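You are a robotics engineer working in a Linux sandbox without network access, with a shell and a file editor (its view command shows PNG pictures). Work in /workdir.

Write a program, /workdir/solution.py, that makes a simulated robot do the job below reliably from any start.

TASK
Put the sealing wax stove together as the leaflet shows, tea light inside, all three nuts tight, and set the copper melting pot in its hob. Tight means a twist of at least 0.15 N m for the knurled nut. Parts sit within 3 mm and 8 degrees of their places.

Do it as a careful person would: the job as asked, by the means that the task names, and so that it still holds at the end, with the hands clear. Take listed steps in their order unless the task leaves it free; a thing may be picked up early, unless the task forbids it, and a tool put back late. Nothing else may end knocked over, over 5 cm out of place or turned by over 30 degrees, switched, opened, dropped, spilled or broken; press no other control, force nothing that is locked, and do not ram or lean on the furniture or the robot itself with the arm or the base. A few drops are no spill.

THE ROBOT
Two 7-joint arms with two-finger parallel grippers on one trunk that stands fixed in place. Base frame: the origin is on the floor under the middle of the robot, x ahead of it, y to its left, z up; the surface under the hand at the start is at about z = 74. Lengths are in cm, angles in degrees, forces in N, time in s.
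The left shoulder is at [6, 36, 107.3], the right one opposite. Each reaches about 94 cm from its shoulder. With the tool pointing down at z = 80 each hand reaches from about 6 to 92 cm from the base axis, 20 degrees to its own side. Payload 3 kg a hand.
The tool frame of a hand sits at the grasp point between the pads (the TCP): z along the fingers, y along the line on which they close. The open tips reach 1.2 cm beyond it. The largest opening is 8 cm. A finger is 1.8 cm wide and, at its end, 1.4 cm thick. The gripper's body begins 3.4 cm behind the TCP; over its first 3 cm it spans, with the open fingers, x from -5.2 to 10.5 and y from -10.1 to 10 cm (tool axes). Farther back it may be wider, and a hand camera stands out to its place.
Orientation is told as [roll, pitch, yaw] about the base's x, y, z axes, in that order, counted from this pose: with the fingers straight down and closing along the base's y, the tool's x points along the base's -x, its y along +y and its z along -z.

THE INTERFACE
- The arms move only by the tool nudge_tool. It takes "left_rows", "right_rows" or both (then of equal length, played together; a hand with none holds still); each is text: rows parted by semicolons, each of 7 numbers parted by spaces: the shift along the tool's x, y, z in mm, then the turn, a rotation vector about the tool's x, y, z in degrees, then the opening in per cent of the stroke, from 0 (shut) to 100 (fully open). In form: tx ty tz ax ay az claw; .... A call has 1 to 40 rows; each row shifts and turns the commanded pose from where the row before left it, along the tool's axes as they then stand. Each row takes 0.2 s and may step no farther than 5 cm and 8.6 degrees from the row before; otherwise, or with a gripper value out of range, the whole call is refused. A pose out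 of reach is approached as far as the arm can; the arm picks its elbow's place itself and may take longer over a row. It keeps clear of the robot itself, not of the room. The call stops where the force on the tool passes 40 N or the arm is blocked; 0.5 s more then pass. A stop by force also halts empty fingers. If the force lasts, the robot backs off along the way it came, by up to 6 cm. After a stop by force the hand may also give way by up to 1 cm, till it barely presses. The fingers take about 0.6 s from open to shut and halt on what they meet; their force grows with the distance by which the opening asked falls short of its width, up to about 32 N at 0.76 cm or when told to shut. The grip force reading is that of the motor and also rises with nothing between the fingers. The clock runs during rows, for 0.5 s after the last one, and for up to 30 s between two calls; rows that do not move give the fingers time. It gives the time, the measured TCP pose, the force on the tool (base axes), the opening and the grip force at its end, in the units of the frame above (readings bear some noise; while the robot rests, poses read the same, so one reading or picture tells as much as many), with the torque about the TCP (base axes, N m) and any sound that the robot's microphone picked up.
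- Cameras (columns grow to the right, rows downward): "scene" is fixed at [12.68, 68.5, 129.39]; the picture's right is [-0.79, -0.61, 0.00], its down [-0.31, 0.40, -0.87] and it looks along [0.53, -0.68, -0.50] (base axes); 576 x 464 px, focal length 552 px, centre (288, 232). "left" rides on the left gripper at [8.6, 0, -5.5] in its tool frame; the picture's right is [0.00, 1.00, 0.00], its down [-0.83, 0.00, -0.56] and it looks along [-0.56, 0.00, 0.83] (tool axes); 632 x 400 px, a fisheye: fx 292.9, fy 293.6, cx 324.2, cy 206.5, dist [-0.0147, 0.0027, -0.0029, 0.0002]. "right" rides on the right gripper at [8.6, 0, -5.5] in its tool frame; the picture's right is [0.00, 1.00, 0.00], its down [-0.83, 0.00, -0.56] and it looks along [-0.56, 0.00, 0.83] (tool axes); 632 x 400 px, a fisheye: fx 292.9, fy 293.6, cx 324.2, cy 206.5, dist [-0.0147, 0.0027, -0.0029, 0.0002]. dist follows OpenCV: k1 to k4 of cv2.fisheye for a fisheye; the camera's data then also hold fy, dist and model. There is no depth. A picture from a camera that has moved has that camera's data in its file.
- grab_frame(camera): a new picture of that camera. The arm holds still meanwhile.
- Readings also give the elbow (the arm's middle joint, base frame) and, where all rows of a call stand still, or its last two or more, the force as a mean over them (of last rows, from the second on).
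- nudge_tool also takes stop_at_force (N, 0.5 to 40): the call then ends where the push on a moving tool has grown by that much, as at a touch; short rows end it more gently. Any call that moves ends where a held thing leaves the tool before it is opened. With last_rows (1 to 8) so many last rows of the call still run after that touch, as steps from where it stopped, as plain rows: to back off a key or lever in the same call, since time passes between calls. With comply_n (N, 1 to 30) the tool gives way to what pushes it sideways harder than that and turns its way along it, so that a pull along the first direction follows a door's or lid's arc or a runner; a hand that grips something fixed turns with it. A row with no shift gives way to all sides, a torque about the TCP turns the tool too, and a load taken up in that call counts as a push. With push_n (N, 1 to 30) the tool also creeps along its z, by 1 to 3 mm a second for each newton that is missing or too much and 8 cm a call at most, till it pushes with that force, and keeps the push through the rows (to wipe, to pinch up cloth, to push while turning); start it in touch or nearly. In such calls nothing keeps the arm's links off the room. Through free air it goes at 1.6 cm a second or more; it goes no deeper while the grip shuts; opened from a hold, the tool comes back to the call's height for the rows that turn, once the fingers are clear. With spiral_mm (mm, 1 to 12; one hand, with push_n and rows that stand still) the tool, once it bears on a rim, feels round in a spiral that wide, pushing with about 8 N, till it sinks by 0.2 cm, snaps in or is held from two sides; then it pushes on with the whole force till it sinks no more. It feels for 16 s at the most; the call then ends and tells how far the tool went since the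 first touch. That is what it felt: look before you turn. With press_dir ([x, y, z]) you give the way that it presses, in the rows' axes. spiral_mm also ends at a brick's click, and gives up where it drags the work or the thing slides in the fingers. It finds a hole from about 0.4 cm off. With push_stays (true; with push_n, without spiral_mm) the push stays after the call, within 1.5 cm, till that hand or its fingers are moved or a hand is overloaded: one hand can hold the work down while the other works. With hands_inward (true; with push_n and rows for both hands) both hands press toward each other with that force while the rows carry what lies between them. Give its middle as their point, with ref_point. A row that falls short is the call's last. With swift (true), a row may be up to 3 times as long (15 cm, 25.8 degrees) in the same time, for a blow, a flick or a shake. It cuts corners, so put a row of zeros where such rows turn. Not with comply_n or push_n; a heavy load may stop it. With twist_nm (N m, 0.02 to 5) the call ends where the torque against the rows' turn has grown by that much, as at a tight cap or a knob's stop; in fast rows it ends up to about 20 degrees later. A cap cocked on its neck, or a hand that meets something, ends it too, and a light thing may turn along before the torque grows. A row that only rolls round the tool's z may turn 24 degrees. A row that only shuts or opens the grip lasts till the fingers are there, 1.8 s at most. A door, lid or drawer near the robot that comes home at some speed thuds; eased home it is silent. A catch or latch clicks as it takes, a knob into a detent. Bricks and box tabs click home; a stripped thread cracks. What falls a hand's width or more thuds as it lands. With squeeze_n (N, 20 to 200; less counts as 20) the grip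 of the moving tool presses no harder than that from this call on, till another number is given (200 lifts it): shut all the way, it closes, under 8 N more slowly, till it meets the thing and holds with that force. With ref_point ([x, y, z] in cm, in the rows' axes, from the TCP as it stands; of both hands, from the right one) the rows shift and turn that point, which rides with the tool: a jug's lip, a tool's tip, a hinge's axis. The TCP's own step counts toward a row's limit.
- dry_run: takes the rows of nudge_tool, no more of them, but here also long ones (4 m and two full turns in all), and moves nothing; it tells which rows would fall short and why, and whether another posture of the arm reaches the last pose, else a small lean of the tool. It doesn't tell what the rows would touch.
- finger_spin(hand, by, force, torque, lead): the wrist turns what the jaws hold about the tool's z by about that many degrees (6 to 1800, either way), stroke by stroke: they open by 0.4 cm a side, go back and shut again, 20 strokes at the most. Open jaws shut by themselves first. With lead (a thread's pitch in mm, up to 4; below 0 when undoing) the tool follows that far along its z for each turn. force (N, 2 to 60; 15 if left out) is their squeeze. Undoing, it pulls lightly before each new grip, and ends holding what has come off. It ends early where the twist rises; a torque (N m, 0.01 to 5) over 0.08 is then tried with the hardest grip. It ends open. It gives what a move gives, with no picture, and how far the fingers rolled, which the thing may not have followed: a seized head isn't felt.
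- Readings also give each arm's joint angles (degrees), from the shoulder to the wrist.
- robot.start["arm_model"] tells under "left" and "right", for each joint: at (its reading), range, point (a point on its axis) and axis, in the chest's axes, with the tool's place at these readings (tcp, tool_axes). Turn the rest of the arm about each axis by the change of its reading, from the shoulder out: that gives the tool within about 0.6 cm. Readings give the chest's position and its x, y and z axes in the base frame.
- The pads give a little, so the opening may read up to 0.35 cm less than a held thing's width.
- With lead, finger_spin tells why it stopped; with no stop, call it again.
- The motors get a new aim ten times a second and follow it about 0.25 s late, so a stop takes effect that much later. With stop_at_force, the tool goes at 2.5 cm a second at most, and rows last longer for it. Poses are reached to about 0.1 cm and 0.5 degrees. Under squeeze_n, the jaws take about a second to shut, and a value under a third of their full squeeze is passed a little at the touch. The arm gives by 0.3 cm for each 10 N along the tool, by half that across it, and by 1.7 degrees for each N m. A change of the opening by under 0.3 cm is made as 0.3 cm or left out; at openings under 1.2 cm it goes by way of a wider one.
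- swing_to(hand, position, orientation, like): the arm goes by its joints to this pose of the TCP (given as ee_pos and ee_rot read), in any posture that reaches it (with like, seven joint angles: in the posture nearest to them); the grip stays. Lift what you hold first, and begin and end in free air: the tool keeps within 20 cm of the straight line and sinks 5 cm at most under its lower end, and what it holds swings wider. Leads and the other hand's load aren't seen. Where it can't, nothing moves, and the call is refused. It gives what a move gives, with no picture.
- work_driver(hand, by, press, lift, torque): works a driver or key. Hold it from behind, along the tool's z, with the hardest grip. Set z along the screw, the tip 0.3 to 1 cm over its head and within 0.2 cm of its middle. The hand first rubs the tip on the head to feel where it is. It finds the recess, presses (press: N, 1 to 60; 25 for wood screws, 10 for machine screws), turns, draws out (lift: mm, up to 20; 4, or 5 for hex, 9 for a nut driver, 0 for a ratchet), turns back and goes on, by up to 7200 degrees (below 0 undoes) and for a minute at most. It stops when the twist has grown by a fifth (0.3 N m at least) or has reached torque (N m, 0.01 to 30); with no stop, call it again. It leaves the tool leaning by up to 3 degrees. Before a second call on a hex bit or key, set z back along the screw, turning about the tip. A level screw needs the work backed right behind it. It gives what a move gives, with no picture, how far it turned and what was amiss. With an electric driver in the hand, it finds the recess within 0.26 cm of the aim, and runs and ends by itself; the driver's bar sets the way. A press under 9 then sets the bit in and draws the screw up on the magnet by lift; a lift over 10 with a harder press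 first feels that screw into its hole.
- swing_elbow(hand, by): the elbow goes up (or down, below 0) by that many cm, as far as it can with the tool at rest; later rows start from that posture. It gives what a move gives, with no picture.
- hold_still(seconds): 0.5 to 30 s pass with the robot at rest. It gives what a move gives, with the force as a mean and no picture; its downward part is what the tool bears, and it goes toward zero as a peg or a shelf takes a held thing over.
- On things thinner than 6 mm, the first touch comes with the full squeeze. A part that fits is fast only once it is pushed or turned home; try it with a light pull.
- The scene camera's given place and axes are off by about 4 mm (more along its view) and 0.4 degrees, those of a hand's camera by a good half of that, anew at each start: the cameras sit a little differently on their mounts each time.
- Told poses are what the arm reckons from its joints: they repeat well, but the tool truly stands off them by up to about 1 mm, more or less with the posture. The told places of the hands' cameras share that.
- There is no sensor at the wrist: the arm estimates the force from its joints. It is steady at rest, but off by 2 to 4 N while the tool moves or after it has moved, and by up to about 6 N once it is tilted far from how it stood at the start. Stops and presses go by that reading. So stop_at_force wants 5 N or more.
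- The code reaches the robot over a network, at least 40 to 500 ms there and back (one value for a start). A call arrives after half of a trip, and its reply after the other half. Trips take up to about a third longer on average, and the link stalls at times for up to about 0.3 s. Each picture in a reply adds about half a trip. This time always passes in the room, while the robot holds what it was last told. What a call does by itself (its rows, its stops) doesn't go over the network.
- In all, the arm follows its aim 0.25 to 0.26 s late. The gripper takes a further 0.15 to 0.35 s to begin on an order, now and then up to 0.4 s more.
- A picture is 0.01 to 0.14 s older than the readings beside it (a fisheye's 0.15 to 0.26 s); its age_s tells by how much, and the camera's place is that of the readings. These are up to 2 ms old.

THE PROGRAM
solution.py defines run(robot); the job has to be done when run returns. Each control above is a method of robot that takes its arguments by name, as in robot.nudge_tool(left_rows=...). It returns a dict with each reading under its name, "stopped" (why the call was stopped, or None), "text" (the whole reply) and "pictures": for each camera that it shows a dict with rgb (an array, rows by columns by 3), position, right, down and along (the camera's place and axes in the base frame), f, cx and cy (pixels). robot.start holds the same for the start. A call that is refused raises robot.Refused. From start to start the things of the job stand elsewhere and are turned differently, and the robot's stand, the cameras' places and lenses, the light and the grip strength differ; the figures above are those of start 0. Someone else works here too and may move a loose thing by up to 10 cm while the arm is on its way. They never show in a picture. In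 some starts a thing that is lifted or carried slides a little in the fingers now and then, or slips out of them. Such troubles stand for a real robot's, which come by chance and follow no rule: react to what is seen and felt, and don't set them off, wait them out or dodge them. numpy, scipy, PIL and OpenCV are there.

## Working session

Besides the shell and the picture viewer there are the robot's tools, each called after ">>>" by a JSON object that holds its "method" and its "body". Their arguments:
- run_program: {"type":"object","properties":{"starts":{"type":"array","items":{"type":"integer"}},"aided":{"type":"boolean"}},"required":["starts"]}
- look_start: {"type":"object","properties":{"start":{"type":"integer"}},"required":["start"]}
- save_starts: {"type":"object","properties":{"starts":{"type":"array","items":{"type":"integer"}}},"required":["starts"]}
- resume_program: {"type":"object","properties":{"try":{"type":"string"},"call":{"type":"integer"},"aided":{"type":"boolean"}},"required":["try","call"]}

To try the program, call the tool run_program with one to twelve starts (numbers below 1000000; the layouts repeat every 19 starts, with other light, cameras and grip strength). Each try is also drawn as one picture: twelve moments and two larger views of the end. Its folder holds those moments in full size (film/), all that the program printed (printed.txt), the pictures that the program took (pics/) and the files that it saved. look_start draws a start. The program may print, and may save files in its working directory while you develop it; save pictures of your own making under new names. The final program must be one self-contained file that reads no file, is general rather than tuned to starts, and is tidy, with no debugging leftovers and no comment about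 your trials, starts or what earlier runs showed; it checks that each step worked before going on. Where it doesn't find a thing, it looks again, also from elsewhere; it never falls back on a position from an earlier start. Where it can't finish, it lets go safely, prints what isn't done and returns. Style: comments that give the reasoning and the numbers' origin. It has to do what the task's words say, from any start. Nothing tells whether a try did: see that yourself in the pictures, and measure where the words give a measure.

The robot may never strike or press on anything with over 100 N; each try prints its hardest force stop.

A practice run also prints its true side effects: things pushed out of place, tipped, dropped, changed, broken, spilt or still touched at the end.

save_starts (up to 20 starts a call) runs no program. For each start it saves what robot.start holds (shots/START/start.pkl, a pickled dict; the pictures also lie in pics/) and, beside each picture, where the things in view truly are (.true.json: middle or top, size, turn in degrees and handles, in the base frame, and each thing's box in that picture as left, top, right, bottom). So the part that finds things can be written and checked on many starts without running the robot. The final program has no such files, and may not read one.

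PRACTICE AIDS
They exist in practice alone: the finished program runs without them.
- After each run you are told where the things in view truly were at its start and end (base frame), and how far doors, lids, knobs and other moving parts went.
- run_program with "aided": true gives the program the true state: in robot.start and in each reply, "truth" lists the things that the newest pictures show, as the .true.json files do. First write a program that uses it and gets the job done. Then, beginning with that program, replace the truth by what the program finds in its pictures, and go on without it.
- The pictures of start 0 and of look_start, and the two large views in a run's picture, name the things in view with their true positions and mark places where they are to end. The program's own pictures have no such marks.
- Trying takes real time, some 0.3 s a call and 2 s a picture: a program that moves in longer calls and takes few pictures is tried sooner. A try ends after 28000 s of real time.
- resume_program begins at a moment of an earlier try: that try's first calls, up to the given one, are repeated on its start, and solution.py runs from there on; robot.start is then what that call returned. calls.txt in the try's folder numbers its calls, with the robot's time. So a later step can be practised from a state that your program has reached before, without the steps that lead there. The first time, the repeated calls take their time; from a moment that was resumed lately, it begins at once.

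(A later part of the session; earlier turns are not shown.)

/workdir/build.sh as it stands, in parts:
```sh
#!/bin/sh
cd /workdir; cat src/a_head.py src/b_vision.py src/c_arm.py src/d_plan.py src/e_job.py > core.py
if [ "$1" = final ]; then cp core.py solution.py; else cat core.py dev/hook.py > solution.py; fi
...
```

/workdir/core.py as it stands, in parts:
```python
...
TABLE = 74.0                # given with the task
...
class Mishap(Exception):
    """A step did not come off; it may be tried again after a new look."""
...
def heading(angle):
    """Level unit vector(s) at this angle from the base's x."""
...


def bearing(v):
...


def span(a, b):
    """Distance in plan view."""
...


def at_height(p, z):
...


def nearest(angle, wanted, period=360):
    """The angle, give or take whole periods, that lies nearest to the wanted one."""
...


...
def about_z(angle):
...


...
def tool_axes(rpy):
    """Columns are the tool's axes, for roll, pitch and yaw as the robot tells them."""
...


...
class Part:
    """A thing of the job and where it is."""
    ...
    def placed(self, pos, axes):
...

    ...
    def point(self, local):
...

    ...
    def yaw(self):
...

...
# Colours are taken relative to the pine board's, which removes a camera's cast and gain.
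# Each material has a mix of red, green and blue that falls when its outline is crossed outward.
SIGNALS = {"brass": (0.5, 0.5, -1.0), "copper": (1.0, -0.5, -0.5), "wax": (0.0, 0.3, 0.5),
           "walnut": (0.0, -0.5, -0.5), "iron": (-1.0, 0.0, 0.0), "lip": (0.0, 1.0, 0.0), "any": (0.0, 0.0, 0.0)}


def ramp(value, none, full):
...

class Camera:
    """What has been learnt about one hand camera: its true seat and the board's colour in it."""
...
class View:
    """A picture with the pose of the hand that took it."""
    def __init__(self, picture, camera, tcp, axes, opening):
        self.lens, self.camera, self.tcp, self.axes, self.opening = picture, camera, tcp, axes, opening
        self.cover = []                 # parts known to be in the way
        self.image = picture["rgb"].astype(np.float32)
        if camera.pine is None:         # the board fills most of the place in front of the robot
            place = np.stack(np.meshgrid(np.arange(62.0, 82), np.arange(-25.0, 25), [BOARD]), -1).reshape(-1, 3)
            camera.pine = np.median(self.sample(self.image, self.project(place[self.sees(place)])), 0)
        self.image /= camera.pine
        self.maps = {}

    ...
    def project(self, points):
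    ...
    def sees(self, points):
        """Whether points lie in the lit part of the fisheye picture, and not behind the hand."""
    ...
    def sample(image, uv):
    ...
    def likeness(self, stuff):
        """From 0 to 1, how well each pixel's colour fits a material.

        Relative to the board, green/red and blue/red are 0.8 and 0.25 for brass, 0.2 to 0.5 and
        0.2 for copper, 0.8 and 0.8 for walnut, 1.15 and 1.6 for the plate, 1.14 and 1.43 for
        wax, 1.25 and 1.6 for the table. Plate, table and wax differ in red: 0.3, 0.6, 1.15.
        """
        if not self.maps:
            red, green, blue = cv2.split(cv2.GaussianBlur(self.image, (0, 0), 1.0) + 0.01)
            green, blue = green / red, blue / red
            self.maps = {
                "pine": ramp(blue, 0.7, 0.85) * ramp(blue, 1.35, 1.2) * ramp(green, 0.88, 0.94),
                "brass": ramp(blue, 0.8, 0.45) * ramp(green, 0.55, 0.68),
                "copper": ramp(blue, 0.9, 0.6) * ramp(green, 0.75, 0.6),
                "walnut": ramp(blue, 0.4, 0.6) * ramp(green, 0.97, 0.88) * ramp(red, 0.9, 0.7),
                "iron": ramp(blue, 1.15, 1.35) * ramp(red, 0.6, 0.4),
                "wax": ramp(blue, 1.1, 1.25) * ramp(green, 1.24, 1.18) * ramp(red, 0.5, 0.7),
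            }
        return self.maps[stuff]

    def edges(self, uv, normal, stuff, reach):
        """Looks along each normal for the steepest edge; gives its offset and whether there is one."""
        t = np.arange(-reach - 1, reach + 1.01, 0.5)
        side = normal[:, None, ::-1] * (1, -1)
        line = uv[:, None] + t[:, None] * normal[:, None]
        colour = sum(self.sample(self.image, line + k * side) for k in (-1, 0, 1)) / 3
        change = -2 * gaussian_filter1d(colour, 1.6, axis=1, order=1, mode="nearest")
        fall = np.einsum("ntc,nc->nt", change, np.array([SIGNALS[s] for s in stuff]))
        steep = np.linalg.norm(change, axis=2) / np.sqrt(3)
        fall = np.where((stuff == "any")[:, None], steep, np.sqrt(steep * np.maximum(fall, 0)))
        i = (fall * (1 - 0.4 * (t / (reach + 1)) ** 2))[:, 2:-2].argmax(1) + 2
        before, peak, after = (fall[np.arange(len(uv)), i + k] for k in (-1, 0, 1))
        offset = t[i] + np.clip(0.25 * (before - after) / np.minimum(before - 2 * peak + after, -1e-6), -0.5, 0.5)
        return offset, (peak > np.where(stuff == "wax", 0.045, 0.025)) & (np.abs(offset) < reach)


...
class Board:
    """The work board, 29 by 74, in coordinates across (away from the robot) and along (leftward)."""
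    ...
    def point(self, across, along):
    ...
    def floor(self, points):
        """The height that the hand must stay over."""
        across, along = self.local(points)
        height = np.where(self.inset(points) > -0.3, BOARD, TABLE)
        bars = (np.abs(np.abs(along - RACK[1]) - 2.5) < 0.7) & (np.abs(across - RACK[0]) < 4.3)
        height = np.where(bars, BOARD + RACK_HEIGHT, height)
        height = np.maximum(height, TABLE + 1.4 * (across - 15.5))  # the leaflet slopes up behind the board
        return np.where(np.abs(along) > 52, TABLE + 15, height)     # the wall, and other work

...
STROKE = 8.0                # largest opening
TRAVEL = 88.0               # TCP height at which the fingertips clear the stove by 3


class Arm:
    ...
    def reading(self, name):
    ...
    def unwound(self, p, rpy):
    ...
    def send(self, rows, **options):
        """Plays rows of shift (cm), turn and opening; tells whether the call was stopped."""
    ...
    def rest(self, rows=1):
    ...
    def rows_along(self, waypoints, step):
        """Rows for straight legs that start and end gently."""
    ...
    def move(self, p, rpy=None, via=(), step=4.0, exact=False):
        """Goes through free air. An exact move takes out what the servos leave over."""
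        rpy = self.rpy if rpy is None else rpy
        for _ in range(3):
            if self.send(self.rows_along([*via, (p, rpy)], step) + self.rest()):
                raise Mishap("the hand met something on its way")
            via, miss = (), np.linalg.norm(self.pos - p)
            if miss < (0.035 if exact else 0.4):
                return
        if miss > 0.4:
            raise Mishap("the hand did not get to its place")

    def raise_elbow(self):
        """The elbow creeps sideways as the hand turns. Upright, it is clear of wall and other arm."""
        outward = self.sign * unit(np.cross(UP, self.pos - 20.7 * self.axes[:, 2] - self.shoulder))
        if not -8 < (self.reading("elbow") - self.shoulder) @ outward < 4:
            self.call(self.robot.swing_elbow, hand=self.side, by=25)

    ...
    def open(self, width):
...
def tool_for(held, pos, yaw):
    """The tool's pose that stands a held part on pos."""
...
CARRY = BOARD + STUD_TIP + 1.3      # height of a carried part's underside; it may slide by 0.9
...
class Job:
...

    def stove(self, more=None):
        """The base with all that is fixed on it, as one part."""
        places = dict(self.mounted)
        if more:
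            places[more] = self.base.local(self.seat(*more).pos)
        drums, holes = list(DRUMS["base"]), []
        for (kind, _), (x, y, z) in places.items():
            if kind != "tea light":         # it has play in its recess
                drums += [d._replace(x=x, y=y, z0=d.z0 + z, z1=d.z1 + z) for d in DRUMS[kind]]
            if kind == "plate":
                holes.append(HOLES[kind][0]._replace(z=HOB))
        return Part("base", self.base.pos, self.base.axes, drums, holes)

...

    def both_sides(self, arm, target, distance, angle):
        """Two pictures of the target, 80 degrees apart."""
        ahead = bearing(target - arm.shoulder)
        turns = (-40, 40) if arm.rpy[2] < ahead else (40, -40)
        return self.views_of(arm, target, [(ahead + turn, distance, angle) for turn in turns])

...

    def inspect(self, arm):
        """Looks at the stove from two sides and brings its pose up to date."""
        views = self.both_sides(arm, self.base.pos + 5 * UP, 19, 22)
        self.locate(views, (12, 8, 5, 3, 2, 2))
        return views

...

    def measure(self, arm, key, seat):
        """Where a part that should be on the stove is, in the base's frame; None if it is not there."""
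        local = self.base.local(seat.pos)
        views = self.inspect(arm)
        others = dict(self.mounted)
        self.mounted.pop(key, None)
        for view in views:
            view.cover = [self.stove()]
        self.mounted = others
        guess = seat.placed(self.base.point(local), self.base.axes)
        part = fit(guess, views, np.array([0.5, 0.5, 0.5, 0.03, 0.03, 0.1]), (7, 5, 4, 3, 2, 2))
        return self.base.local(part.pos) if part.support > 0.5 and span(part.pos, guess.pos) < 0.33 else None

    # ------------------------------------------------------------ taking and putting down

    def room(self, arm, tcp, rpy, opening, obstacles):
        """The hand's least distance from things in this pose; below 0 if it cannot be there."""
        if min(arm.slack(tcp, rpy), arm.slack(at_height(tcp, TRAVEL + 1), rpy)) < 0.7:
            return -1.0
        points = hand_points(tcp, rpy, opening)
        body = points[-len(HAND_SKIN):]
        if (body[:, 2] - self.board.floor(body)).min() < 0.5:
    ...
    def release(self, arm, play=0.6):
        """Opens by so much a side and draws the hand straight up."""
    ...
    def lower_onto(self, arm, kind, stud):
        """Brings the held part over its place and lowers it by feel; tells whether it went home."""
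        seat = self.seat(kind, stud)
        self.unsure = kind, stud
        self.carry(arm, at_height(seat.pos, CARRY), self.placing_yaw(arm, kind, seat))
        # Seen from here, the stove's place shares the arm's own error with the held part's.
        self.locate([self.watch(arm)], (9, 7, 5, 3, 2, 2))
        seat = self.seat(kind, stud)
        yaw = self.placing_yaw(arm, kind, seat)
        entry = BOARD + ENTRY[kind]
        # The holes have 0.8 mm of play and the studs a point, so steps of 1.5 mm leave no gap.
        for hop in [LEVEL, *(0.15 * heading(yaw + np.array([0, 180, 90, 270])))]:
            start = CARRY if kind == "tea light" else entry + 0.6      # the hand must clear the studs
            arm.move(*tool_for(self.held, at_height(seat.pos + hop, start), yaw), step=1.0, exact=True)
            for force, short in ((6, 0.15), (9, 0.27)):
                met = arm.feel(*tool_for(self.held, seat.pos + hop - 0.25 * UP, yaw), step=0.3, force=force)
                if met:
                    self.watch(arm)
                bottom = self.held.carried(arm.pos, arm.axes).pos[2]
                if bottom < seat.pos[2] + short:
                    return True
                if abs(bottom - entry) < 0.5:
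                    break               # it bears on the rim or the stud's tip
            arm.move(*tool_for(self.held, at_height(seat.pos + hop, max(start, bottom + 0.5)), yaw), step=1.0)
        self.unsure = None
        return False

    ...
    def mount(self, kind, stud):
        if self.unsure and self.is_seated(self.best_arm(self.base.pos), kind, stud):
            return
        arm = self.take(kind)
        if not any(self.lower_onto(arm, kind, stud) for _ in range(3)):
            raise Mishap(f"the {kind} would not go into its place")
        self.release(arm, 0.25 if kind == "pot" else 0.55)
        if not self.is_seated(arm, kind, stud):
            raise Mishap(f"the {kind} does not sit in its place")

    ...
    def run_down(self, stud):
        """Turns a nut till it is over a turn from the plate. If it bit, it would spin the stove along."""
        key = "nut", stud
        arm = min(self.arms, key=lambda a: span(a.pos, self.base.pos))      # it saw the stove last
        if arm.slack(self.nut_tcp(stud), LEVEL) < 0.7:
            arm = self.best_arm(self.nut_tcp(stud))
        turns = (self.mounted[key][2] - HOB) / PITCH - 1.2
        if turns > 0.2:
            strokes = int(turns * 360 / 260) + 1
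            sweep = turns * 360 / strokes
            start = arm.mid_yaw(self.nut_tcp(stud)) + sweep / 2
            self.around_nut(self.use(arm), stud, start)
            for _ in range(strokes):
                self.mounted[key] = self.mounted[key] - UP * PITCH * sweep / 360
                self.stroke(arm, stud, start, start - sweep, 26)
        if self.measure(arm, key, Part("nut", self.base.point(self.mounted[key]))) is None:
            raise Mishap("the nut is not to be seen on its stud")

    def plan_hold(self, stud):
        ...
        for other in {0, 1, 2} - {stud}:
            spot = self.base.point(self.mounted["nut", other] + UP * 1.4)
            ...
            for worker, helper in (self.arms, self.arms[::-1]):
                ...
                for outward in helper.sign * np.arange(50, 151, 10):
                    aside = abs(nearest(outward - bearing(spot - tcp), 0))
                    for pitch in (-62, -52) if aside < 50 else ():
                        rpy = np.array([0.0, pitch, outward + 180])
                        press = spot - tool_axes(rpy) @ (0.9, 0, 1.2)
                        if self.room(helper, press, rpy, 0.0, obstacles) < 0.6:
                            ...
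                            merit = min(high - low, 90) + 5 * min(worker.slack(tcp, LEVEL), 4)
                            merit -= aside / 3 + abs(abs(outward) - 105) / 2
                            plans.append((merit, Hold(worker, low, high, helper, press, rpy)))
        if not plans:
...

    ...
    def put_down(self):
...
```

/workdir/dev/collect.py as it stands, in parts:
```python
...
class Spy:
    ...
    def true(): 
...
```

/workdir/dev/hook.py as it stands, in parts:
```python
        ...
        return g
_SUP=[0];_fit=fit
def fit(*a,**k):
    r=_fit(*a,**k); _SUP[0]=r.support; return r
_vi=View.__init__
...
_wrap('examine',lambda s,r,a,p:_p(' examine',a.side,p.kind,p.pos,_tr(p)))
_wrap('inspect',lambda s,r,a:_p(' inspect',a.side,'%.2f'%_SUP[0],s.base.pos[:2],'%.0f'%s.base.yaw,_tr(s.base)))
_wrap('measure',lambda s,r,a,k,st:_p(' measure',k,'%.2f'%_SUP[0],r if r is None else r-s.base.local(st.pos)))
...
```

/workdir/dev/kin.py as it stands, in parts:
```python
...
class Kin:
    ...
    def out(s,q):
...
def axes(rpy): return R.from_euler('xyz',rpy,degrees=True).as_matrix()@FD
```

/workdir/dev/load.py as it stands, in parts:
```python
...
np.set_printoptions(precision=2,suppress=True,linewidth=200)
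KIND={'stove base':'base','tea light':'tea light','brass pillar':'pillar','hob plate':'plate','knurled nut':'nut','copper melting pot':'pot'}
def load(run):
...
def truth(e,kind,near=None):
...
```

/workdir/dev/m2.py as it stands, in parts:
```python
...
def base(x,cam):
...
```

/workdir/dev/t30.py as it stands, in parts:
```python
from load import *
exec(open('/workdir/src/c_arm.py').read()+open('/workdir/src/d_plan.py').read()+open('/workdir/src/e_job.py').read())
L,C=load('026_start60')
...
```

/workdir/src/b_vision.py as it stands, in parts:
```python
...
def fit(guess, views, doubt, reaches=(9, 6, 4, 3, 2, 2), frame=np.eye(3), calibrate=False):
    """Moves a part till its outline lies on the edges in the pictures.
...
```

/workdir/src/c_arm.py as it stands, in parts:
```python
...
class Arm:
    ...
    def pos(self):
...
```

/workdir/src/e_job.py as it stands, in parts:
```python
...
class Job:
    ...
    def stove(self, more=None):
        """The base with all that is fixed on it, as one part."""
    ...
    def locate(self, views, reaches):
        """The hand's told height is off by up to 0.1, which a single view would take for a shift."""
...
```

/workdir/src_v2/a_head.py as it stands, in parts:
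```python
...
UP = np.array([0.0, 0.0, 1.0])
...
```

```bash
cd /workdir/dev && cat > t35.py <<'E'
from kin import *
import glob
rows=[]
for side in ('left','right'):
  K=Kin(side)
  for f in sorted(glob.glob('/workdir/runs/0[12]*/arms.pkl')):
    E=pickle.load(open(f,'rb'))
    for i,(a,b) in enumerate(zip(E,E[1:])):
        A,B=a[3],b[3]
        if B[side+'_ee_rot'][1]<-50<A[side+'_ee_rot'][1] and B[side+'_ee_pos'][2]<90:
            p=np.array(B[side+'_ee_pos']); off=((B[side+'_ee_rot'][2]-np.degrees(np.arctan2(p[1]-36*K.sign,p[0]-6)))*-K.sign+180)%360-180
            back=next((e[3] for e in E[i+1:] if e[3][side+'_ee_rot'][1]>-10),None)
            rows.append((off,side,f.split('/')[3],B[side+'_ee_rot'][1],K.out(np.array(B[side+'_joint angles'])),B[side+'_elbow'][1],back and K.out(np.array(back[side+'_joint angles'])),np.round(B[side+'_joint angles']).astype(int)))
rows.sort(key=lambda r:r[0])
for r in rows: print('%4.0f %s %s pitch %.0f out %.1f y %.1f back %.1f'%(*r[:6],r[6] or 0),r[7])
E
python t35.py
```

```text
   9 left 018_start56 pitch -62 out -7.6 y 14.9 back 7.3 [  71   35  -32  117  156   34 -146]
  14 right 018_start42 pitch -62 out -0.4 y -28.0 back 1.2 [  26   22   -2  131  155   36 -166]
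  18 left 026_start63 pitch -62 out -2.9 y 26.2 back 2.1 [  35   24  -15  129  149   39 -159]
  24 right 017_start23 pitch -62 out 12.3 y -41.8 back 0.7 [ 150  -36 -129  126  143   23 -187]
  25 left 018_start53 pitch -62 out 24.7 y 44.0 back 0.7 [-28  75  68 124  11 -30 -85]
  27 left 018_start44 pitch -62 out 28.3 y 56.3 back -0.0 [ -53   82   74  136   20  -33 -103]
  28 left 017_start25 pitch -62 out 3.8 y 33.5 back -1.3 [   0   25   19  127  134   35 -164]
  30 left 018_start39 pitch -62 out 25.1 y 49.3 back 0.1 [-38  74  67 127   7 -23 -84]
  31 left 018_start48 pitch -62 out 21.1 y 39.2 back -0.1 [-18  72  60 115 -11 -18 -63]
  31 left 026_start58 pitch -62 out 25.7 y 50.2 back 0.1 [-40  76  70 128  12 -23 -92]
  32 right 026_start58 pitch -62 out 5.5 y -31.3 back 1.3 [   4   36   23  110  118   28 -153]
  33 left 018_start50 pitch -62 out 23.1 y 48.4 back -0.2 [-36  72  64 121  -2 -18 -76]
  33 right 018_start39 pitch -62 out 5.6 y -31.5 back 1.3 [   3   36   23  110  118   28 -154]
  34 right 017_start25 pitch -62 out 1.5 y -24.8 back 0.3 [  25   33    7  113  118   37 -147]
  39 right 018_start56 pitch -62 out 2.6 y -33.0 back 1.0 [   3   26   12  125  116   40 -153]
  39 left 018_start46 pitch -62 out 25.7 y 51.1 back -0.2 [ -42   74   71  129   20  -13 -103]
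  40 right 018_start50 pitch -62 out 23.1 y -48.4 back 0.3 [ -38   72   74  117   66   -8 -143]
  40 right 017_start31 pitch -62 out 2.2 y -28.7 back 0.1 [  14   32   10  115  109   40 -146]
  40 right 017_start31 pitch -62 out 2.8 y -29.1 back 0.0 [  12   32   12  115  109   39 -147]
  41 right 017_start31 pitch -62 out 2.5 y -28.9 back 0.1 [  13   32   11  115  109   39 -147]
  44 left 017_start23 pitch -62 out 8.7 y 33.0 back -1.0 [  -4   37   35  116   97   31 -148]
  44 left 018_start42 pitch -62 out 24.2 y 47.6 back -0.2 [-35  72  69 124  15  -4 -99]
  44 right 018_start44 pitch -62 out 7.1 y -30.2 back 1.0 [   4   38   29  110   97   32 -145]
  44 right 018_start53 pitch -62 out -2.7 y -28.0 back 1.7 [  30   23  -14  131  112   54 -150]
  49 right 018_start48 pitch -62 out -0.4 y -32.8 back 0.8 [  11   20   -2  135  104   54 -152]
  49 right 018_start46 pitch -62 out -1.1 y -27.1 back 1.7 [  26   27   -5  124  103   52 -146]
  52 left 018_start47 pitch -62 out 18.3 y 45.5 back -0.0 [ -31   65   61  106   32   15 -111]
  53 right 017_start25 pitch -62 out 4.0 y -28.2 back 0.3 [  12   38   16  108   86   45 -138]
  55 right 026_start63 pitch -62 out 9.5 y -33.1 back 0.8 [  -4   44   36  107   74   34 -135]
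  55 left 017_start19 pitch -62 out 9.0 y 37.0 back -0.2 [ -11   51   35   94   64   35 -126]
  55 left 017_start19 pitch -62 out 9.1 y 37.1 back -0.2 [ -12   51   36   95   64   35 -126]
  55 left 017_start19 pitch -62 out 8.9 y 37.0 back 0.0 [ -11   51   35   94   65   35 -126]
  56 left 017_start19 pitch -62 out 9.1 y 37.2 back -0.2 [ -12   51   36   95   64   34 -126]
  56 left 018_start38 pitch -62 out 17.2 y 45.6 back -0.2 [ -31   67   60  100   25   20 -106]
  58 left 026_start63 pitch -62 out 17.0 y 48.8 back -0.4 [ -42   49   58  123   60   24 -136]
  61 left 018_start48 pitch -62 out 17.5 y 39.0 back -0.1 [ -19   67   60  102   21   26 -106]
  64 right 018_start38 pitch -62 out 11.3 y -39.5 back 0.3 [ -17   61   45   88   39   39 -114]
  64 right 017_start23 pitch -62 out -0.7 y -30.5 back 0.5 [  15   29   -3  120   86   61 -145]
  64 right 017_start19 pitch -62 out 7.1 y -35.4 back 0.1 [  -7   54   30   86   56   47 -122]
  65 right 018_start47 pitch -62 out 11.6 y -40.5 back 0.3 [ -20   54   44   98   48   38 -122]
  65 left 018_start53 pitch -62 out 9.8 y 34.8 back 0.5 [  -8   46   37  106   60   42 -131]
  65 right 018_start42 pitch -62 out 0.4 y -31.7 back 1.1 [  10   29    2  120   84   59 -145]
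  68 left 017_start25 pitch -62 out 12.5 y 44.7 back -1.4 [ -33   42   46  118   58   40 -135]
  72 left 018_start50 pitch -62 out 14.5 y 43.9 back -0.3 [ -27   59   52  100   30   42 -116]
  73 right 018_start39 pitch -62 out 3.5 y -32.3 back 1.3 [   4   44   14   96   66   60 -132]
  73 left 017_start31 pitch -62 out 11.5 y 40.8 back 0.0 [ -20   54   43   97   40   47 -122]
  78 left 018_start44 pitch -62 out 9.3 y 42.2 back -0.2 [ -24   41   36  112   52   53 -134]
  79 left 018_start46 pitch -62 out 12.8 y 41.5 back -0.3 [ -23   51   46  106   37   50 -125]
  85 left 018_start38 pitch -62 out 9.0 y 39.4 back -0.2 [ -16   68   45   72   22   64 -113]
  85 left 017_start19 pitch -62 out 6.8 y 36.9 back -0.3 [ -10   64   35   70   32   68 -117]
  86 left 017_start19 pitch -62 out 6.8 y 36.9 back -0.3 [ -10   65   35   70   32   68 -117]
  92 right 026_start58 pitch -62 out 2.6 y -31.3 back 1.3 [   6   53   12   78   50   78 -130]
  93 left 017_start31 pitch -62 out 9.5 y 39.4 back -0.8 [ -16   63   43   79   22   70 -118]
  98 right 018_start56 pitch -62 out 1.6 y -34.4 back 0.9 [   1   44    7   93   51   82 -139]
 103 left 018_start47 pitch -62 out 5.0 y 34.0 back -0.1 [  -5   72   38   54   20   88 -118]
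```

```bash
cd /workdir/dev && cat > t36.py <<'E'
from load import *
import json
ims=[]
for n in range(19):
    s=pickle.load(open(f'/workdir/shots/{n}/start.pkl','rb'))
    v=View(s['pictures']['right'],Camera(),np.array(s['right_ee_pos']),tool_axes(s['right_ee_rot']),8)
    T=json.load(open(f'/workdir/shots/{n}/pics/000_scene.true.json')); T=T if isinstance(T,list) else T['things']
    pl=[t for t in T if 'hob' in t['name']][0]; b=Board.__new__(Board); b.axes=about_z(pl['yaw']+90); b.centre=at_height(pl['centre']-b.axes@[-6,18,0],0)
    al=np.arange(-40,-80,-0.25); P=b.point(np.arange(-12,12,1.)[:,None],al[None]); P[...,2]=74
    c=v.sample(v.image,v.project(P)); ok=v.sees(P); g=np.nanmedian(np.where(ok,c[...,1]/c[...,0],np.nan),0)
    g=gaussian_filter1d(np.nan_to_num(g,nan=np.nanmin(g)),3); d=np.diff(g); i=d.argmin()
    w=b.point(0,al[i]); yaw=pl['yaw']+90
    print(n,'board',b.centre[:2],yaw,'table end along %.1f'%al[i],'step %.3f'%(g[max(i-8,0)]-g[min(i+8,len(g)-1)]),'y at x=30: %.1f'%(w[1]+(30-w[0])*np.tan(np.radians(yaw))),'seen to',al[ok.any(0)].min())
E
python t36.py 2>/dev/null
```

```text
0 board [69.41  1.21] 1.0 table end along -60.5 step 0.081 y at x=30: -60.0 seen to -79.75
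1 board [74.23  4.43] -4.0 table end along -59.5 step 0.070 y at x=30: -52.1 seen to -79.75
2 board [74.  4.] 0.0 table end along -63.5 step 0.068 y at x=30: -59.5 seen to -79.75
3 board [ 69.3 -12.6] 0.0 table end along -61.2 step 0.065 y at x=30: -73.8 seen to -79.75
4 board [69. -6.] 0.0 table end along -63.5 step 0.071 y at x=30: -69.5 seen to -79.75
5 board [69. -1.] 0.0 table end along -63.5 step 0.073 y at x=30: -64.5 seen to -79.75
6 board [70.37  8.1 ] -2.0 table end along -67.2 step 0.077 y at x=30: -57.8 seen to -79.75
7 board [74.  4.] 0.0 table end along -63.5 step 0.072 y at x=30: -59.5 seen to -79.75
8 board [69. -1.] 0.0 table end along -63.8 step 0.069 y at x=30: -64.8 seen to -79.75
9 board [74.97  7.2 ] -2.0 table end along -62.0 step 0.077 y at x=30: -53.3 seen to -79.75
10 board [ 68.22 -14.08] 2.0 table end along -66.5 step 0.064 y at x=30: -82.0 seen to -79.75
11 board [69.7 -5.5] 0.0 table end along -64.2 step 0.068 y at x=30: -69.8 seen to -79.75
12 board [74.8  2.5] 0.0 table end along -62.0 step 0.076 y at x=30: -59.5 seen to -79.75
13 board [69.11  2.11] 1.0 table end along -61.5 step 0.077 y at x=30: -60.1 seen to -79.75
14 board [68.81 -8.59] 1.0 table end along -66.2 step 0.072 y at x=30: -75.5 seen to -79.75
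15 board [68.81  0.71] 1.0 table end along -60.5 step 0.067 y at x=30: -60.5 seen to -79.75
16 board [69. -1.] 0.0 table end along -63.5 step 0.072 y at x=30: -64.5 seen to -79.75
17 board [69. -6.] 0.0 table end along -63.5 step 0.067 y at x=30: -69.5 seen to -79.75
18 board [69.1 -8. ] 0.0 table end along -62.2 step 0.067 y at x=30: -70.2 seen to -79.75
```

```bash
cd /workdir/dev && cat > t37.py <<'E'
from load import *
from multiprocessing import Pool
def f(run):
    try: L=pickle.load(open(f'/workdir/runs/{run}/log.pkl','rb'))
    except Exception: return []
    out=[]
    for i,e in enumerate(L):
        rgb=cv2.imdecode(np.frombuffer(e['pic']['rgb'],np.uint8),1)
        m=(rgb[...,:2].min(-1)>240).astype(np.uint8); n,lab,st,c=cv2.connectedComponentsWithStats(m)
        if n<2 or st[1:,4].max()<25: continue
        e['pic']['rgb']=rgb; cam=Camera(); cam.error=e['err']; cam.pine=e['pine']; v=View(e['pic'],cam,e['pos'],e['axes'],e['op'])
        for k in range(1,n):
            if st[k,4]<25: continue
            for t in e['truth'] or []:
                if t['name'] in KIND and np.linalg.norm(v.project(np.array(t['centre']))-c[k])<(30 if t['name']!='brass pillar' else 45):
                    out.append((run,i,e['tag'],KIND[t['name']],int(st[k,4]),c[k].round().tolist(),int(np.median(rgb[lab==k][:,2])))); break
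    return out
if __name__=='__main__':
    runs=[os.path.basename(r) for r in sorted(glob.glob('/workdir/runs/01[5-9]_*')+glob.glob('/workdir/runs/026_*'))]
    with Pool(6) as p: R=sum(p.map(f,runs),[])
    pickle.dump(R,open('glare.pkl','wb'))
    from collections import Counter
    print(len(runs),Counter((r[2],r[3]) for r in R)); print(Counter(r[0] for r in R))
    for r in R:
        if r[4]>150 and r[3]!='tea light': print(r)
E
nproc; time python t37.py | cut -c1-900 | head -70
```

```text
2
29 Counter({('examine', 'pillar'): 69, ('inspect', 'pillar'): 55, ('examine', 'nut'): 16, ('watch', 'nut'): 12, ('calibrate', 'pillar'): 10, ('overview', 'pillar'): 10, ('pick', 'nut'): 8, ('pick', 'pillar'): 8, ('calibrate', 'nut'): 6, ('watch', 'pillar'): 1, ('examine', 'tea light'): 1, ('examine', 'base'): 1, ('watch', 'base'): 1})
Counter({'019_start2': 44, '019_start7': 20, '017_start19': 18, '019_start6': 13, '018_start38': 12, '018_start50': 10, '018_start56': 9, '018_start48': 8, '017_start23': 7, '018_start47': 7, '018_start49': 7, '018_start39': 6, '018_start54': 6, '018_start42': 5, '026_start63': 5, '017_start20': 4, '017_start37': 4, '017_start34': 3, '017_start31': 2, '018_start44': 2, '018_start53': 2, '026_start60': 2, '017_start25': 1, '018_start46': 1})
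('017_start19', 49, 'examine', 'nut', 601, [454.0, 143.0], 233)
('017_start19', 50, 'pick', 'nut', 1278, [505.0, 136.0], 228)
('017_start19', 97, 'inspect', 'pillar', 908, [404.0, 143.0], 214)
('017_start19', 100, 'inspect', 'pillar', 430, [400.0, 143.0], 208)
('017_start19', 104, 'watch', 'nut', 208, [506.0, 152.0], 143)
('017_start19', 105, 'inspect', 'pillar', 814, [403.0, 141.0], 210)
('017_start19', 108, 'inspect', 'pillar', 867, [399.0, 140.0], 198)
('017_start19', 112, 'inspect', 'pillar', 653, [401.0, 141.0], 205)
('017_start19', 118, 'inspect', 'pillar', 874, [401.0, 141.0], 199)
('017_start19', 119, 'inspect', 'pillar', 969, [402.0, 140.0], 211)
('017_start19', 126, 'inspect', 'pillar', 1063, [400.0, 142.0], 197)
('017_start19', 132, 'inspect', 'pillar', 1191, [403.0, 142.0], 213)
('017_start19', 138, 'inspect', 'pillar', 1174, [399.0, 142.0], 217)
('017_start20', 26, 'calibrate', 'nut', 513, [191.0, 149.0], 253)
('017_start20', 31, 'calibrate', 'nut', 265, [232.0, 184.0], 191)
('017_start20', 32, 'calibrate', 'nut', 355, [197.0, 74.0], 180)
('017_start20', 78, 'inspect', 'pillar', 903, [410.0, 186.0], 241)
('017_start23', 32, 'examine', 'nut', 365, [540.0, 140.0], 218)
('017_start23', 80, 'inspect', 'pillar', 734, [393.0, 210.0], 201)
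('017_start23', 83, 'inspect', 'pillar', 795, [388.0, 208.0], 206)
('017_start23', 93, 'inspect', 'pillar', 823, [387.0, 207.0], 202)
('017_start23', 96, 'inspect', 'pillar', 802, [388.0, 205.0], 199)
('017_start23', 102, 'inspect', 'pillar', 553, [388.0, 207.0], 183)
('017_start23', 110, 'inspect', 'pillar', 800, [384.0, 208.0], 189)
('017_start31', 132, 'watch', 'nut', 3183, [459.0, 88.0], 222)
('017_start31', 133, 'watch', 'nut', 5898, [485.0, 108.0], 231)
('018_start38', 90, 'inspect', 'pillar', 742, [402.0, 142.0], 213)
('018_start38', 93, 'inspect', 'pillar', 996, [399.0, 137.0], 197)
('018_start38', 97, 'watch', 'nut', 538, [505.0, 145.0], 166)
('018_start38', 99, 'inspect', 'pillar', 1041, [399.0, 135.0], 190)
('018_start38', 102, 'inspect', 'pillar', 1175, [399.0, 136.0], 204)
('018_start38', 106, 'inspect', 'pillar', 1029, [403.0, 138.0], 204)
('018_start38', 108, 'inspect', 'pillar', 893, [399.0, 140.0], 208)
('018_start38', 114, 'inspect', 'pillar', 1129, [400.0, 137.0], 204)
('018_start39', 73, 'pick', 'nut', 735, [330.0, 221.0], 201)
('018_start39', 84, 'inspect', 'pillar', 950, [405.0, 188.0], 221)
('018_start39', 86, 'inspect', 'pillar', 841, [401.0, 184.0], 213)
('018_start39', 95, 'inspect', 'pillar', 876, [399.0, 184.0], 218)
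('018_start39', 101, 'inspect', 'pillar', 911, [401.0, 186.0], 225)
('018_start39', 107, 'inspect', 'pillar', 924, [402.0, 187.0], 232)
('018_start42', 96, 'inspect', 'pillar', 719, [393.0, 209.0], 212)
('018_start42', 102, 'inspect', 'pillar', 798, [394.0, 208.0], 223)
('018_start42', 105, 'inspect', 'pillar', 834, [395.0, 206.0], 228)
('018_start42', 111, 'inspect', 'pillar', 751, [391.0, 209.0], 211)
('018_start42', 117, 'inspect', 'pillar', 763, [391.0, 207.0], 213)
('018_start44', 16, 'examine', 'nut', 269, [514.0, 145.0], 150)
('018_start44', 18, 'pick', 'nut', 902, [559.0, 24.0], 177)
('018_start46', 11, 'calibrate', 'nut', 226, [284.0, 231.0], 224)
('018_start47', 82, 'watch', 'nut', 834, [504.0, 157.0], 160)
('018_start47', 83, 'inspect', 'pillar', 528, [404.0, 142.0], 194)
('018_start47', 86, 'inspect', 'pillar', 861, [401.0, 140.0], 187)
('018_start47', 90, 'inspect', 'pillar', 661, [403.0, 144.0], 204)
('018_start47', 92, 'inspect', 'pillar', 1079, [403.0, 137.0], 181)
('018_start47', 98, 'inspect', 'pillar', 909, [403.0, 139.0], 183)
('018_start48', 32, 'examine', 'nut', 753, [440.0, 100.0], 182)
('018_start48', 39, 'examine', 'pillar', 251, [510.0, 10.0], 186)
('018_start48', 39, 'examine', 'pillar', 354, [447.0, 101.0], 232)
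('018_start48', 41, 'pick', 'pillar', 509, [373.0, 18.0], 166)
('018_start48', 48, 'examine', 'pillar', 213, [512.0, 9.0], 190)
('018_start48', 48, 'examine', 'pillar', 347, [448.0, 99.0], 227)
('018_start48', 50, 'pick', 'pillar', 415, [373.0, 19.0], 151)
('018_start48', 55, 'examine', 'pillar', 224, [394.0, 105.0], 165)
('018_start49', 36, 'examine', 'nut', 242, [433.0, 176.0], 166)
('018_start49', 72, 'pick', 'nut', 788, [334.0, 219.0], 196)
('018_start50', 44, 'examine', 'nut', 265, [434.0, 178.0], 169)
('018_start50', 97, 'watch', 'nut', 2877, [449.0, 99.0], 205)
('018_start50', 98, 'watch', 'nut', 343, [471.0, 91.0], 233)
('018_start50', 102, 'inspect', 'pillar', 228, [381.0, 129.0], 118)
real	0m22.063s
user	0m40.834s
sys	0m1.337s
```

```bash
cd /workdir/dev && cat > t38.py <<'E'
from load import *
exec(open('/workdir/src/c_arm.py').read()+open('/workdir/src/d_plan.py').read()+open('/workdir/src/e_job.py').read())
R=pickle.load(open('glare.pkl','rb'))
cases=[]
for run in sorted({r[0] for r in R if r[2]=='inspect'}):
    L=pickle.load(open(f'/workdir/runs/{run}/log.pkl','rb'))
    idx=[i for i,e in enumerate(L) if e['tag']=='inspect']
    G={r[1] for r in R if r[0]==run and r[2]=='inspect' and r[4]>100}
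    for a,b in zip(idx[::2],idx[1::2]):
        if a in G or b in G: cases.append((run,a,[L[a],L[b]]))
pickle.dump(cases,open('glare_cases.pkl','wb'))
oth=[]
for run in sorted({r[0] for r in R if r[2] in('examine','pick','watch') and r[4]>150}):
    L=pickle.load(open(f'/workdir/runs/{run}/log.pkl','rb'))
    for i in sorted({r[1] for r in R if r[0]==run and r[2] in('examine','pick','watch') and r[4]>150}): oth.append((run,i,L[i-1:i+2],[r[5] for r in R if r[0]==run and r[1]==i and r[4]>150][0]))
pickle.dump(oth,open('glare_oth.pkl','wb')); print(len(cases),len(oth))
E
python t38.py
cat > t39.py <<'E'
from load import *
exec(open('/workdir/src/c_arm.py').read()+open('/workdir/src/d_plan.py').read()+open('/workdir/src/e_job.py').read())
def mk(e,mode):
    cam=Camera(); cam.error=e['err']; cam.pine=e['pine']; p=dict(e['pic']); p['rgb']=cv2.imdecode(np.frombuffer(p['rgb'],np.uint8),1)
    v=View(p,cam,e['pos'],e['axes'],e['op'])
    g=ramp(p['rgb'][...,:2].min(-1).astype(np.float32),*( (215,245) if mode!=3 else (190,240)))
    if mode>=1: v.image[...,2]*=1-g*0.85
    if mode==2: v.image/=np.maximum(1,v.image[...,:1]*(g[...,None]>0))
    return v
if __name__=='__main__':
  out=[]
  for run,a,es in pickle.load(open('glare_cases.pkl','rb')):
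    row=[]
    for mode in (0,1,2,3):
        views=[mk(e,mode) for e in es]; e=es[0]
        J=Job.__new__(Job); J.base=Part('base',*e['base']); J.mounted=dict(e['mounted']); J.unsure=None; J.held=None
        J.locate(views,(12,8,5,3,2,2))
        if mode==0:
            T=[t for t in e['truth'] if t['name']=='knurled nut' and t['centre'][2]>82]
            gl=lambda t:max((v.lens['rgb'][...,:2].min(-1)>240)[int(v.project(np.array(t['centre']))[1])-12:int(v.project(np.array(t['centre']))[1])+12,int(v.project(np.array(t['centre']))[0])-12:int(v.project(np.array(t['centre']))[0])+12].sum() for v in views)
            if not T: break
            t=max(T,key=gl)
            if gl(t)<50: break
        seat=Part('nut',np.array(t['centre'])-0.7*UP); J.mounted={k:x for k,x in J.mounted.items() if k[0]!='nut' or span(J.base.point(x),seat.pos)>1}
        for v in views: v.cover=[J.stove()]
        p=fit(seat,views,np.array([0.5,0.5,0.5,0.03,0.03,0.1]),(7,5,4,3,2,2)); row.append((p.pos[2]-seat.pos[2],span(p.pos,seat.pos),p.support))
    if row: out.append(row)
  out=np.array(out); print(out.shape)
  for m in range(4): print(m,'dz mean %.2f sd %.2f max %.2f | xy max %.2f | sup min %.2f mean %.2f'%(out[:,m,0].mean(),out[:,m,0].std(),np.abs(out[:,m,0]).max(),out[:,m,1].max(),out[:,m,2].min(),out[:,m,2].mean()))
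E
python t39.py
```

```text
47 51
(45, 4, 3)
0 dz mean 0.26 sd 0.06 max 0.42 | xy max 0.16 | sup min 0.60 mean 0.69
1 dz mean 0.02 sd 0.05 max 0.17 | xy max 0.18 | sup min 0.68 mean 0.77
2 dz mean 0.00 sd 0.06 max 0.16 | xy max 0.18 | sup min 0.69 mean 0.76
3 dz mean 0.04 sd 0.05 max 0.19 | xy max 0.17 | sup min 0.73 mean 0.79
```

```bash
cd /workdir/dev && cat > t40.py <<'E'
from load import *
for run in sorted(glob.glob('/workdir/runs/01[78]_*')+glob.glob('/workdir/runs/026_*')):
    L=pickle.load(open(run+'/log.pkl','rb')); w=[]; pm=[]
    for e in L[:45:2]:
        cam=Camera(); cam.error=e['err']; cam.pine=e['pine']; p=dict(e['pic']); p['rgb']=cv2.imdecode(np.frombuffer(p['rgb'],np.uint8),1); v=View(p,cam,e['pos'],e['axes'],e['op'])
        m=v.likeness('pine')>0.9; pm.append(np.percentile(p['rgb'][m][:,1],99.5) if m.any() else 0)
        for t in truth(e,'tea light'):
            P=np.array(t['centre'])+[0,0,.7]+0.9*heading(np.arange(0,360,45.))
            if v.sees(P).all(): w.append(v.sample(p['rgb'].astype(np.float32),v.project(P))[:,:2].min(1).max())
    print(run[-12:],'pine',L[0]['pine'].round(),L[1]['pine'].round(),'pine G max',max(pm),'wax max',max(w or [0]))
E
python t40.py
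```

```text
/017_start19 pine [101.  89.  68.] [137. 113.  83.] pine G max 175.0 wax max 171.47461
/017_start20 pine [134. 112.  83.] [132. 116.  87.] pine G max 193.0 wax max 177.26172
/017_start23 pine [150. 125.  90.] [156. 130.  92.] pine G max 198.0 wax max 199.72754
/017_start25 pine [149. 119.  85.] [121. 112.  86.] pine G max 186.0 wax max 185.28906
/017_start29 pine [150. 131.  99.] [137. 113.  81.] pine G max 180.0 wax max 148.79492
/017_start31 pine [119. 103.  78.] [124. 105.  78.] pine G max 168.0 wax max 172.5
/017_start34 pine [126. 106.  79.] [132. 110.  82.] pine G max 177.0 wax max 190.63672
/017_start37 pine [158. 131.  95.] [139. 116.  84.] pine G max 187.0 wax max 186.15625
/018_start38 pine [127. 105.  80.] [123. 104.  78.] pine G max 172.0 wax max 172.6875
/018_start39 pine [114.  98.  74.] [121. 102.  77.] pine G max 184.0 wax max 179.0
/018_start42 pine [141. 117.  86.] [148. 127.  93.] pine G max 174.0 wax max 175.16895
/018_start44 pine [141. 118.  87.] [139. 116.  86.] pine G max 200.0 wax max 209.0
/018_start46 pine [137. 114.  86.] [118. 103.  79.] pine G max 204.0 wax max 197.8125
/018_start47 pine [100.  88.  67.] [144. 125.  95.] pine G max 178.0 wax max 178.26367
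/018_start48 pine [171. 147. 110.] [175. 153. 116.] pine G max 211.0 wax max 214.46875
/018_start49 pine [131. 113.  89.] [141. 116.  87.] pine G max 182.0 wax max 189.42188
/018_start50 pine [107.  89.  68.] [121. 106.  80.] pine G max 179.0 wax max 176.91406
/018_start53 pine [121. 103.  78.] [125. 109.  83.] pine G max 181.0 wax max 172.9336
/018_start54 pine [153. 136. 101.] [162. 141. 104.] pine G max 218.0 wax max 208.93848
/018_start56 pine [138. 114.  83.] [140. 121.  91.] pine G max 183.0 wax max 187.10156
/026_start58 pine [141. 121.  93.] [126. 105.  78.] pine G max 195.0 wax max 178.4375
/026_start60 pine [125. 106.  79.] [145. 122.  89.] pine G max 162.0 wax max 165.78125
/026_start63 pine [139. 119.  89.] [142. 119.  87.] pine G max 187.0 wax max 204.0
```

```bash
cd /workdir && rm -rf src_v3 && cp -r src src_v3 && cat dev/ed.py && cat > dev/e40.py <<'E'
import sys; sys.path.insert(0,'/workdir/dev')
def sub(f,a,b):
    p='/workdir/src/'+f; s=open(p).read(); assert s.count(a)==1,(f,s.count(a),a); open(p,'w').write(s.replace(a,b))
V='b_vision.py'
sub(V,'''# Each material has a mix of red, green and blue that falls when its outline is crossed outward.
SIGNALS = {"brass": (0.5, 0.5, -1.0), "copper": (1.0, -0.5, -0.5), "wax": (0.0, 0.3, 0.5),
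           "walnut": (0.0, -0.5, -0.5), "iron": (-1.0, 0.0, 0.0), "lip": (0.0, 1.0, 0.0), "any": (0.0, 0.0, 0.0)}
''','''# Brass that mirrors the lamp burns out to white, so a fourth channel holds the blue without glare.
# Each material has a mix of the channels that falls when its outline is crossed outward.
SIGNALS = {"brass": (0.5, 0.5, 0, -1), "copper": (1, -0.5, -0.5, 0), "wax": (0, 0.3, 0.5, 0),
           "walnut": (0, -0.5, -0.5, 0), "iron": (-1, 0, 0, 0), "lip": (0, 1, 0, 0), "any": (0, 0, 0, 0)}
''')
sub(V,'''        self.image = picture["rgb"].astype(np.float32)
''','''        rgb = picture["rgb"].astype(np.float32)
        self.image = np.dstack([rgb, rgb[..., 2] * (1 - 0.85 * ramp(rgb[..., :2].min(-1), 215, 245))])
''')
sub(V,'''            red, green, blue = cv2.split(cv2.GaussianBlur(self.image, (0, 0), 1.0) + 0.01)
''','''            red, green, blue, matt = cv2.split(cv2.GaussianBlur(self.image, (0, 0), 1.0) + 0.01)
''')
sub(V,'''"brass": ramp(blue, 0.8, 0.45) *''','''"brass": ramp(matt / red, 0.8, 0.45) *''')
sub(V,'''np.linalg.norm(change, axis=2) / np.sqrt(3)''','''np.linalg.norm(change[..., :3], axis=2) / np.sqrt(3)''')
sub(V,'''np.where(np.abs(along) > 52, TABLE + 15, height)     # the wall, and other work''','''np.where(np.abs(along) > 52, TABLE + 50, height)     # the wall, and other work''')
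A='c_arm.py'
sub(A,'''TRAVEL = 88.0               # TCP height at which the fingertips clear the stove by 3
''','''TRAVEL = 88.0               # TCP height at which the fingertips clear the stove by 3
ELBOW_LIMIT = -41.0         # the wall on the right may stand as near as y = -55, and the elbow bulges by 11
''')
sub(A,'''        rpy = self.rpy if rpy is None else rpy
        for _ in range(3):
            if self.send(self.rows_along([*via, (p, rpy)], step) + self.rest()):
                raise Mishap("the hand met something on its way")
            via, miss = (), np.linalg.norm(self.pos - p)
            if miss < (0.035 if exact else 0.4):
                return
        if miss > 0.4:
            raise Mishap("the hand did not get to its place")
''','''        goal = (p, self.rpy if rpy is None else rpy)
        way, arrivals = [*via, goal], 0
        for _ in range(60):
            stage, way = self.split(way or [goal])
            if self.send(self.rows_along(stage, step) + self.rest()):
                raise Mishap("the hand met something on its way")
            miss = np.linalg.norm(self.pos - p)
            if way:
                self.raise_elbow()
            elif miss < (0.035 if exact else 0.4) or (arrivals := arrivals + 1) == 3:
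                break
        if miss > 0.4:
            raise Mishap("the hand did not get to its place")

    def split(self, way):
        """The first stage of a way, in which the elbow cannot creep as far as the wall, and the rest.

        At worst it creeps by 0.6 of the hand's shift, 0.35 a degree of lean and 0.15 a degree of yaw.
        """
        free = max(3.0, self.reading("elbow")[1] - ELBOW_LIMIT)
        p, rpy = self.pos, self.rpy
        for k, (goal, goal_rpy) in enumerate(way):
            shift, turn = goal - p, self.unwound(goal, goal_rpy) - rpy
            creep = 0.6 * max(0.0, -shift[1]) + np.abs(turn) @ (0.35, 0.35, 0.15)
            if creep > free + 1:
                share = max(0.0, free) / creep
                return way[:k] + [(p + share * shift, rpy + share * turn)], way[k:]
            free, p, rpy = free - creep, goal, rpy + turn
        return way, []
''')
sub(A,'''@ outward < 4:''','''@ outward < 3:''')
J='e_job.py'
sub(J,'''    def both_sides(self, arm, target, distance, angle):
        """Two pictures of the target, 80 degrees apart."""
        ahead = bearing(target - arm.shoulder)
''','''    def both_sides(self, arm, target, distance, angle, around=0):
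        """Two pictures of the target, 80 degrees apart."""
        ahead = bearing(target - arm.shoulder) + around
''')
sub(J,'''    def inspect(self, arm):
        """Looks at the stove from two sides and brings its pose up to date."""
        views = self.both_sides(arm, self.base.pos + 5 * UP, 19, 22)
''','''    def inspect(self, arm, around=0):
        """Looks at the stove from two sides and brings its pose up to date."""
        views = self.both_sides(arm, self.base.pos + 5 * UP, 19, 22, around)
''')
s=open('/workdir/src/'+J).read()
a=s.index('    def measure(self'); b=s.index('    # ------------------------------------------------------------ taking and putting down')
sub(J,s[a:b],'''    def confirm(self, arm, key, seat, play=0.35):
        """Whether a part is seen in its seat on the stove, at first or from a second pair of viewpoints."""
        local = self.base.local(seat.pos)
        for around in (0, -45 * arm.sign):
            views = self.inspect(arm, around)
            for view in views:
                view.cover = [self.stove(without=key)]
            guess = seat.placed(self.base.point(local), self.base.axes)
            part = fit(guess, views, np.array([0.5, 0.5, 0.5, 0.03, 0.03, 0.1]), (7, 5, 4, 3, 2, 2))
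            if part.support > 0.5 and span(part.pos, guess.pos) < 0.33 and abs(part.pos[2] - guess.pos[2]) < play:
                return True
        return False

''')
sub(J,'''    def stove(self, more=None):
        """The base with all that is fixed on it, as one part."""
        places = dict(self.mounted)
''','''    def stove(self, more=None, without=None):
        """The base with all that is fixed on it, as one part."""
        places = {key: place for key, place in self.mounted.items() if key != without}
''')
sub(J,'''        local = self.base.local(seat.pos)
        place = self.measure(arm, (kind, stud), seat)
        if place is None or abs(place[2] - local[2]) > 0.35:
            return False
''','''        local = self.base.local(seat.pos)
        if not self.confirm(arm, (kind, stud), seat):
            return False
''')
sub(J,'''        if self.measure(arm, key, Part("nut", self.base.point(self.mounted[key]))) is None:
''','''        if not self.confirm(arm, key, Part("nut", self.base.point(self.mounted[key])), play=0.8):
''')
sub(J,'''            start = CARRY if kind == "tea light" else entry + 0.6      # the hand must clear the studs
            arm.move(*tool_for(self.held, at_height(seat.pos + hop, start), yaw), step=1.0, exact=True)
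''','''            arm.move(*tool_for(self.held, at_height(seat.pos + hop, CARRY), yaw), step=1.0, exact=True)
''')
sub(J,'''            arm.move(*tool_for(self.held, at_height(seat.pos + hop, max(start, bottom + 0.5)), yaw), step=1.0)
''','''            arm.move(*tool_for(self.held, at_height(seat.pos + hop, CARRY), yaw), step=1.0)
''')
sub(J,'''        if not any(self.lower_onto(arm, kind, stud) for _ in range(3)):
            raise Mishap(f"the {kind} would not go into its place")
        self.release(arm, 0.25 if kind == "pot" else 0.55)
''','''        if any(self.lower_onto(arm, kind, stud) for _ in range(3)):
            self.release(arm, 0.25 if kind == "pot" else 0.55)
        else:
            self.put_down()         # perhaps an earlier one has the place already
''')
sub(J,'''                            merit -= aside / 3 + abs(abs(outward) - 105) / 2
''','''                            merit -= aside / 3 + abs(abs(outward) - 105) / 2 + 1.5 * max(0, 50 - across)
''')
sub(J,'''                    aside = abs(nearest(outward - bearing(spot - tcp), 0))
''','''                    aside = abs(nearest(outward - bearing(spot - tcp), 0))
                    # With the hand in line with its forearm, the elbow would swing far out.
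                    across = abs(nearest(outward - bearing(helper.shoulder - spot), 0))
''')
E
python dev/e40.py && sed -i "s/^_wrap('measure'.*/_wrap('confirm',lambda s,r,a,k,st,**kw:_p(' confirm',k,r,'%.2f'%_SUP[0],_FIT[0].pos-st.pos))/; s/^_wrap('inspect',lambda s,r,a:/_wrap('inspect',lambda s,r,a,*x:/; s/^_SUP=\[0\];/_SUP=[0];_FIT=[0];/; s/_SUP\[0\]=r.support; return r/_SUP[0]=r.support; _FIT[0]=r; return r/" dev/hook.py && ./build.sh && awk 'length>120' core.py; python -m pyflakes core.py 2>&1 | head; python dev/t6.py
```

```text
def sub(p,pairs):
    s=open(p).read()
    for a,b in pairs:
        assert s.count(a)==1,(p,a[:60],s.count(a))
        s=s.replace(a,b)
    open(p,'w').write(s)
def between(p,a,b,new):
    s=open(p).read(); i=s.index(a); j=s.index(b,i); open(p,'w').write(s[:i]+new+s[j:])
1474 core.py
python3.13: No module named pyflakes
0 [70.93  0.23] BASE [  0. -23.] | shift tea light t25 [-24. 360.] 181 | nut p-16 | r70/60/-62 | r79/100/-62 | l80/-90/-62 4s
1 [66.5   1.46] clear nut [ 0 30] | BASE [-8. 41.] | l70/-80/-62 | r70/100/-62 | l80/-110/-62 4s
2 [65.5  5.6] pillar p-8 | nut p-8 | l80/-70/-62 | r80/110/-62 | l80/-120/-62 4s
3 [ 61.8 -11.6] BASE [ 0. 18.] | l80/-50/-62 | r70/90/-62 | l80/-100/-62 4s
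4 [61.5 -6. ] BASE [ 0. 38.] | shift nut t49 [ 48. 180.] 493 | l80/-90/-62 | r80/90/-62 | l50/-100/-62 4s
5 [71.  0.] BASE [ 0. -9.] | r59/100/-62 | l80/-100/-62 | r80/70/-62 4s
6 [63.5  8.4] r50/110/-62 | l80/-100/-62 | r80/90/-62 4s
7 [67.2  4. ] pillar p-8 | nut p-16 | r40/100/-62 | l79/-90/-62 | r80/100/-62 4s
8 [61.5 -1. ] BASE [ 0. 19.] | l70/-100/-62 | r70/90/-62 | r50/100/-62 4s
9 [67.18 -1.03] BASE [  0. -61.] | pillar p-8 | r70/60/-62 | r80/100/-62 | l80/-80/-62 4s
10 [ 60.73 -14.34] BASE [ 0. 17.] | r70/100/-62 | l70/-110/-62 | r70/80/-62 4s
11 [62.2 -5.5] clear pillar [ 0 30] | BASE [ 0. 35.] | l50/-110/-62 | l80/-90/-62 | r79/90/-62 4s
12 [67.3  0. ] clear pillar [ 0 30] | BASE [  0. -35.] | shift nut t49 [ 48. 180.] 299 | shift nut t49 [ 48. 180.] 311 | l70/-100/-62 | r80/70/-62 | r70/110/-62 4s
13 [61.65 -0.02] BASE [ 0. 30.] | l69/-100/-62 | l70/-50/-62 | r70/100/-62 4s
14 [ 61.38 -12.22] BASE [ 0. 24.] | nut p-8 | l80/-50/-62 | r80/80/-62 | l79/-100/-62 4s
15 [61.46 -7.92] BASE [  0. -27.] | shift tea light t27 [-24. 360.] 131 | nut p-16 | l80/-100/-62 | r80/80/-62 | r80/120/-62 4s
16 [61.5 -1. ] BASE [ 0. 32.] | r80/100/-62 | l70/-100/-62 | l70/-50/-62 4s
17 [ 61.5 -10.5] clear nut [ 0 45] | BASE [ 0. 36.] | r80/60/-62 | l80/-110/-62 | l70/-80/-62 4s
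18 [61.6 -8. ] BASE [ 0. 16.] | pillar p-8 | shift nut t34 [-24. 360.] 190 | r80/70/-62 | l60/-100/-52 | l70/-60/-62 4s
```

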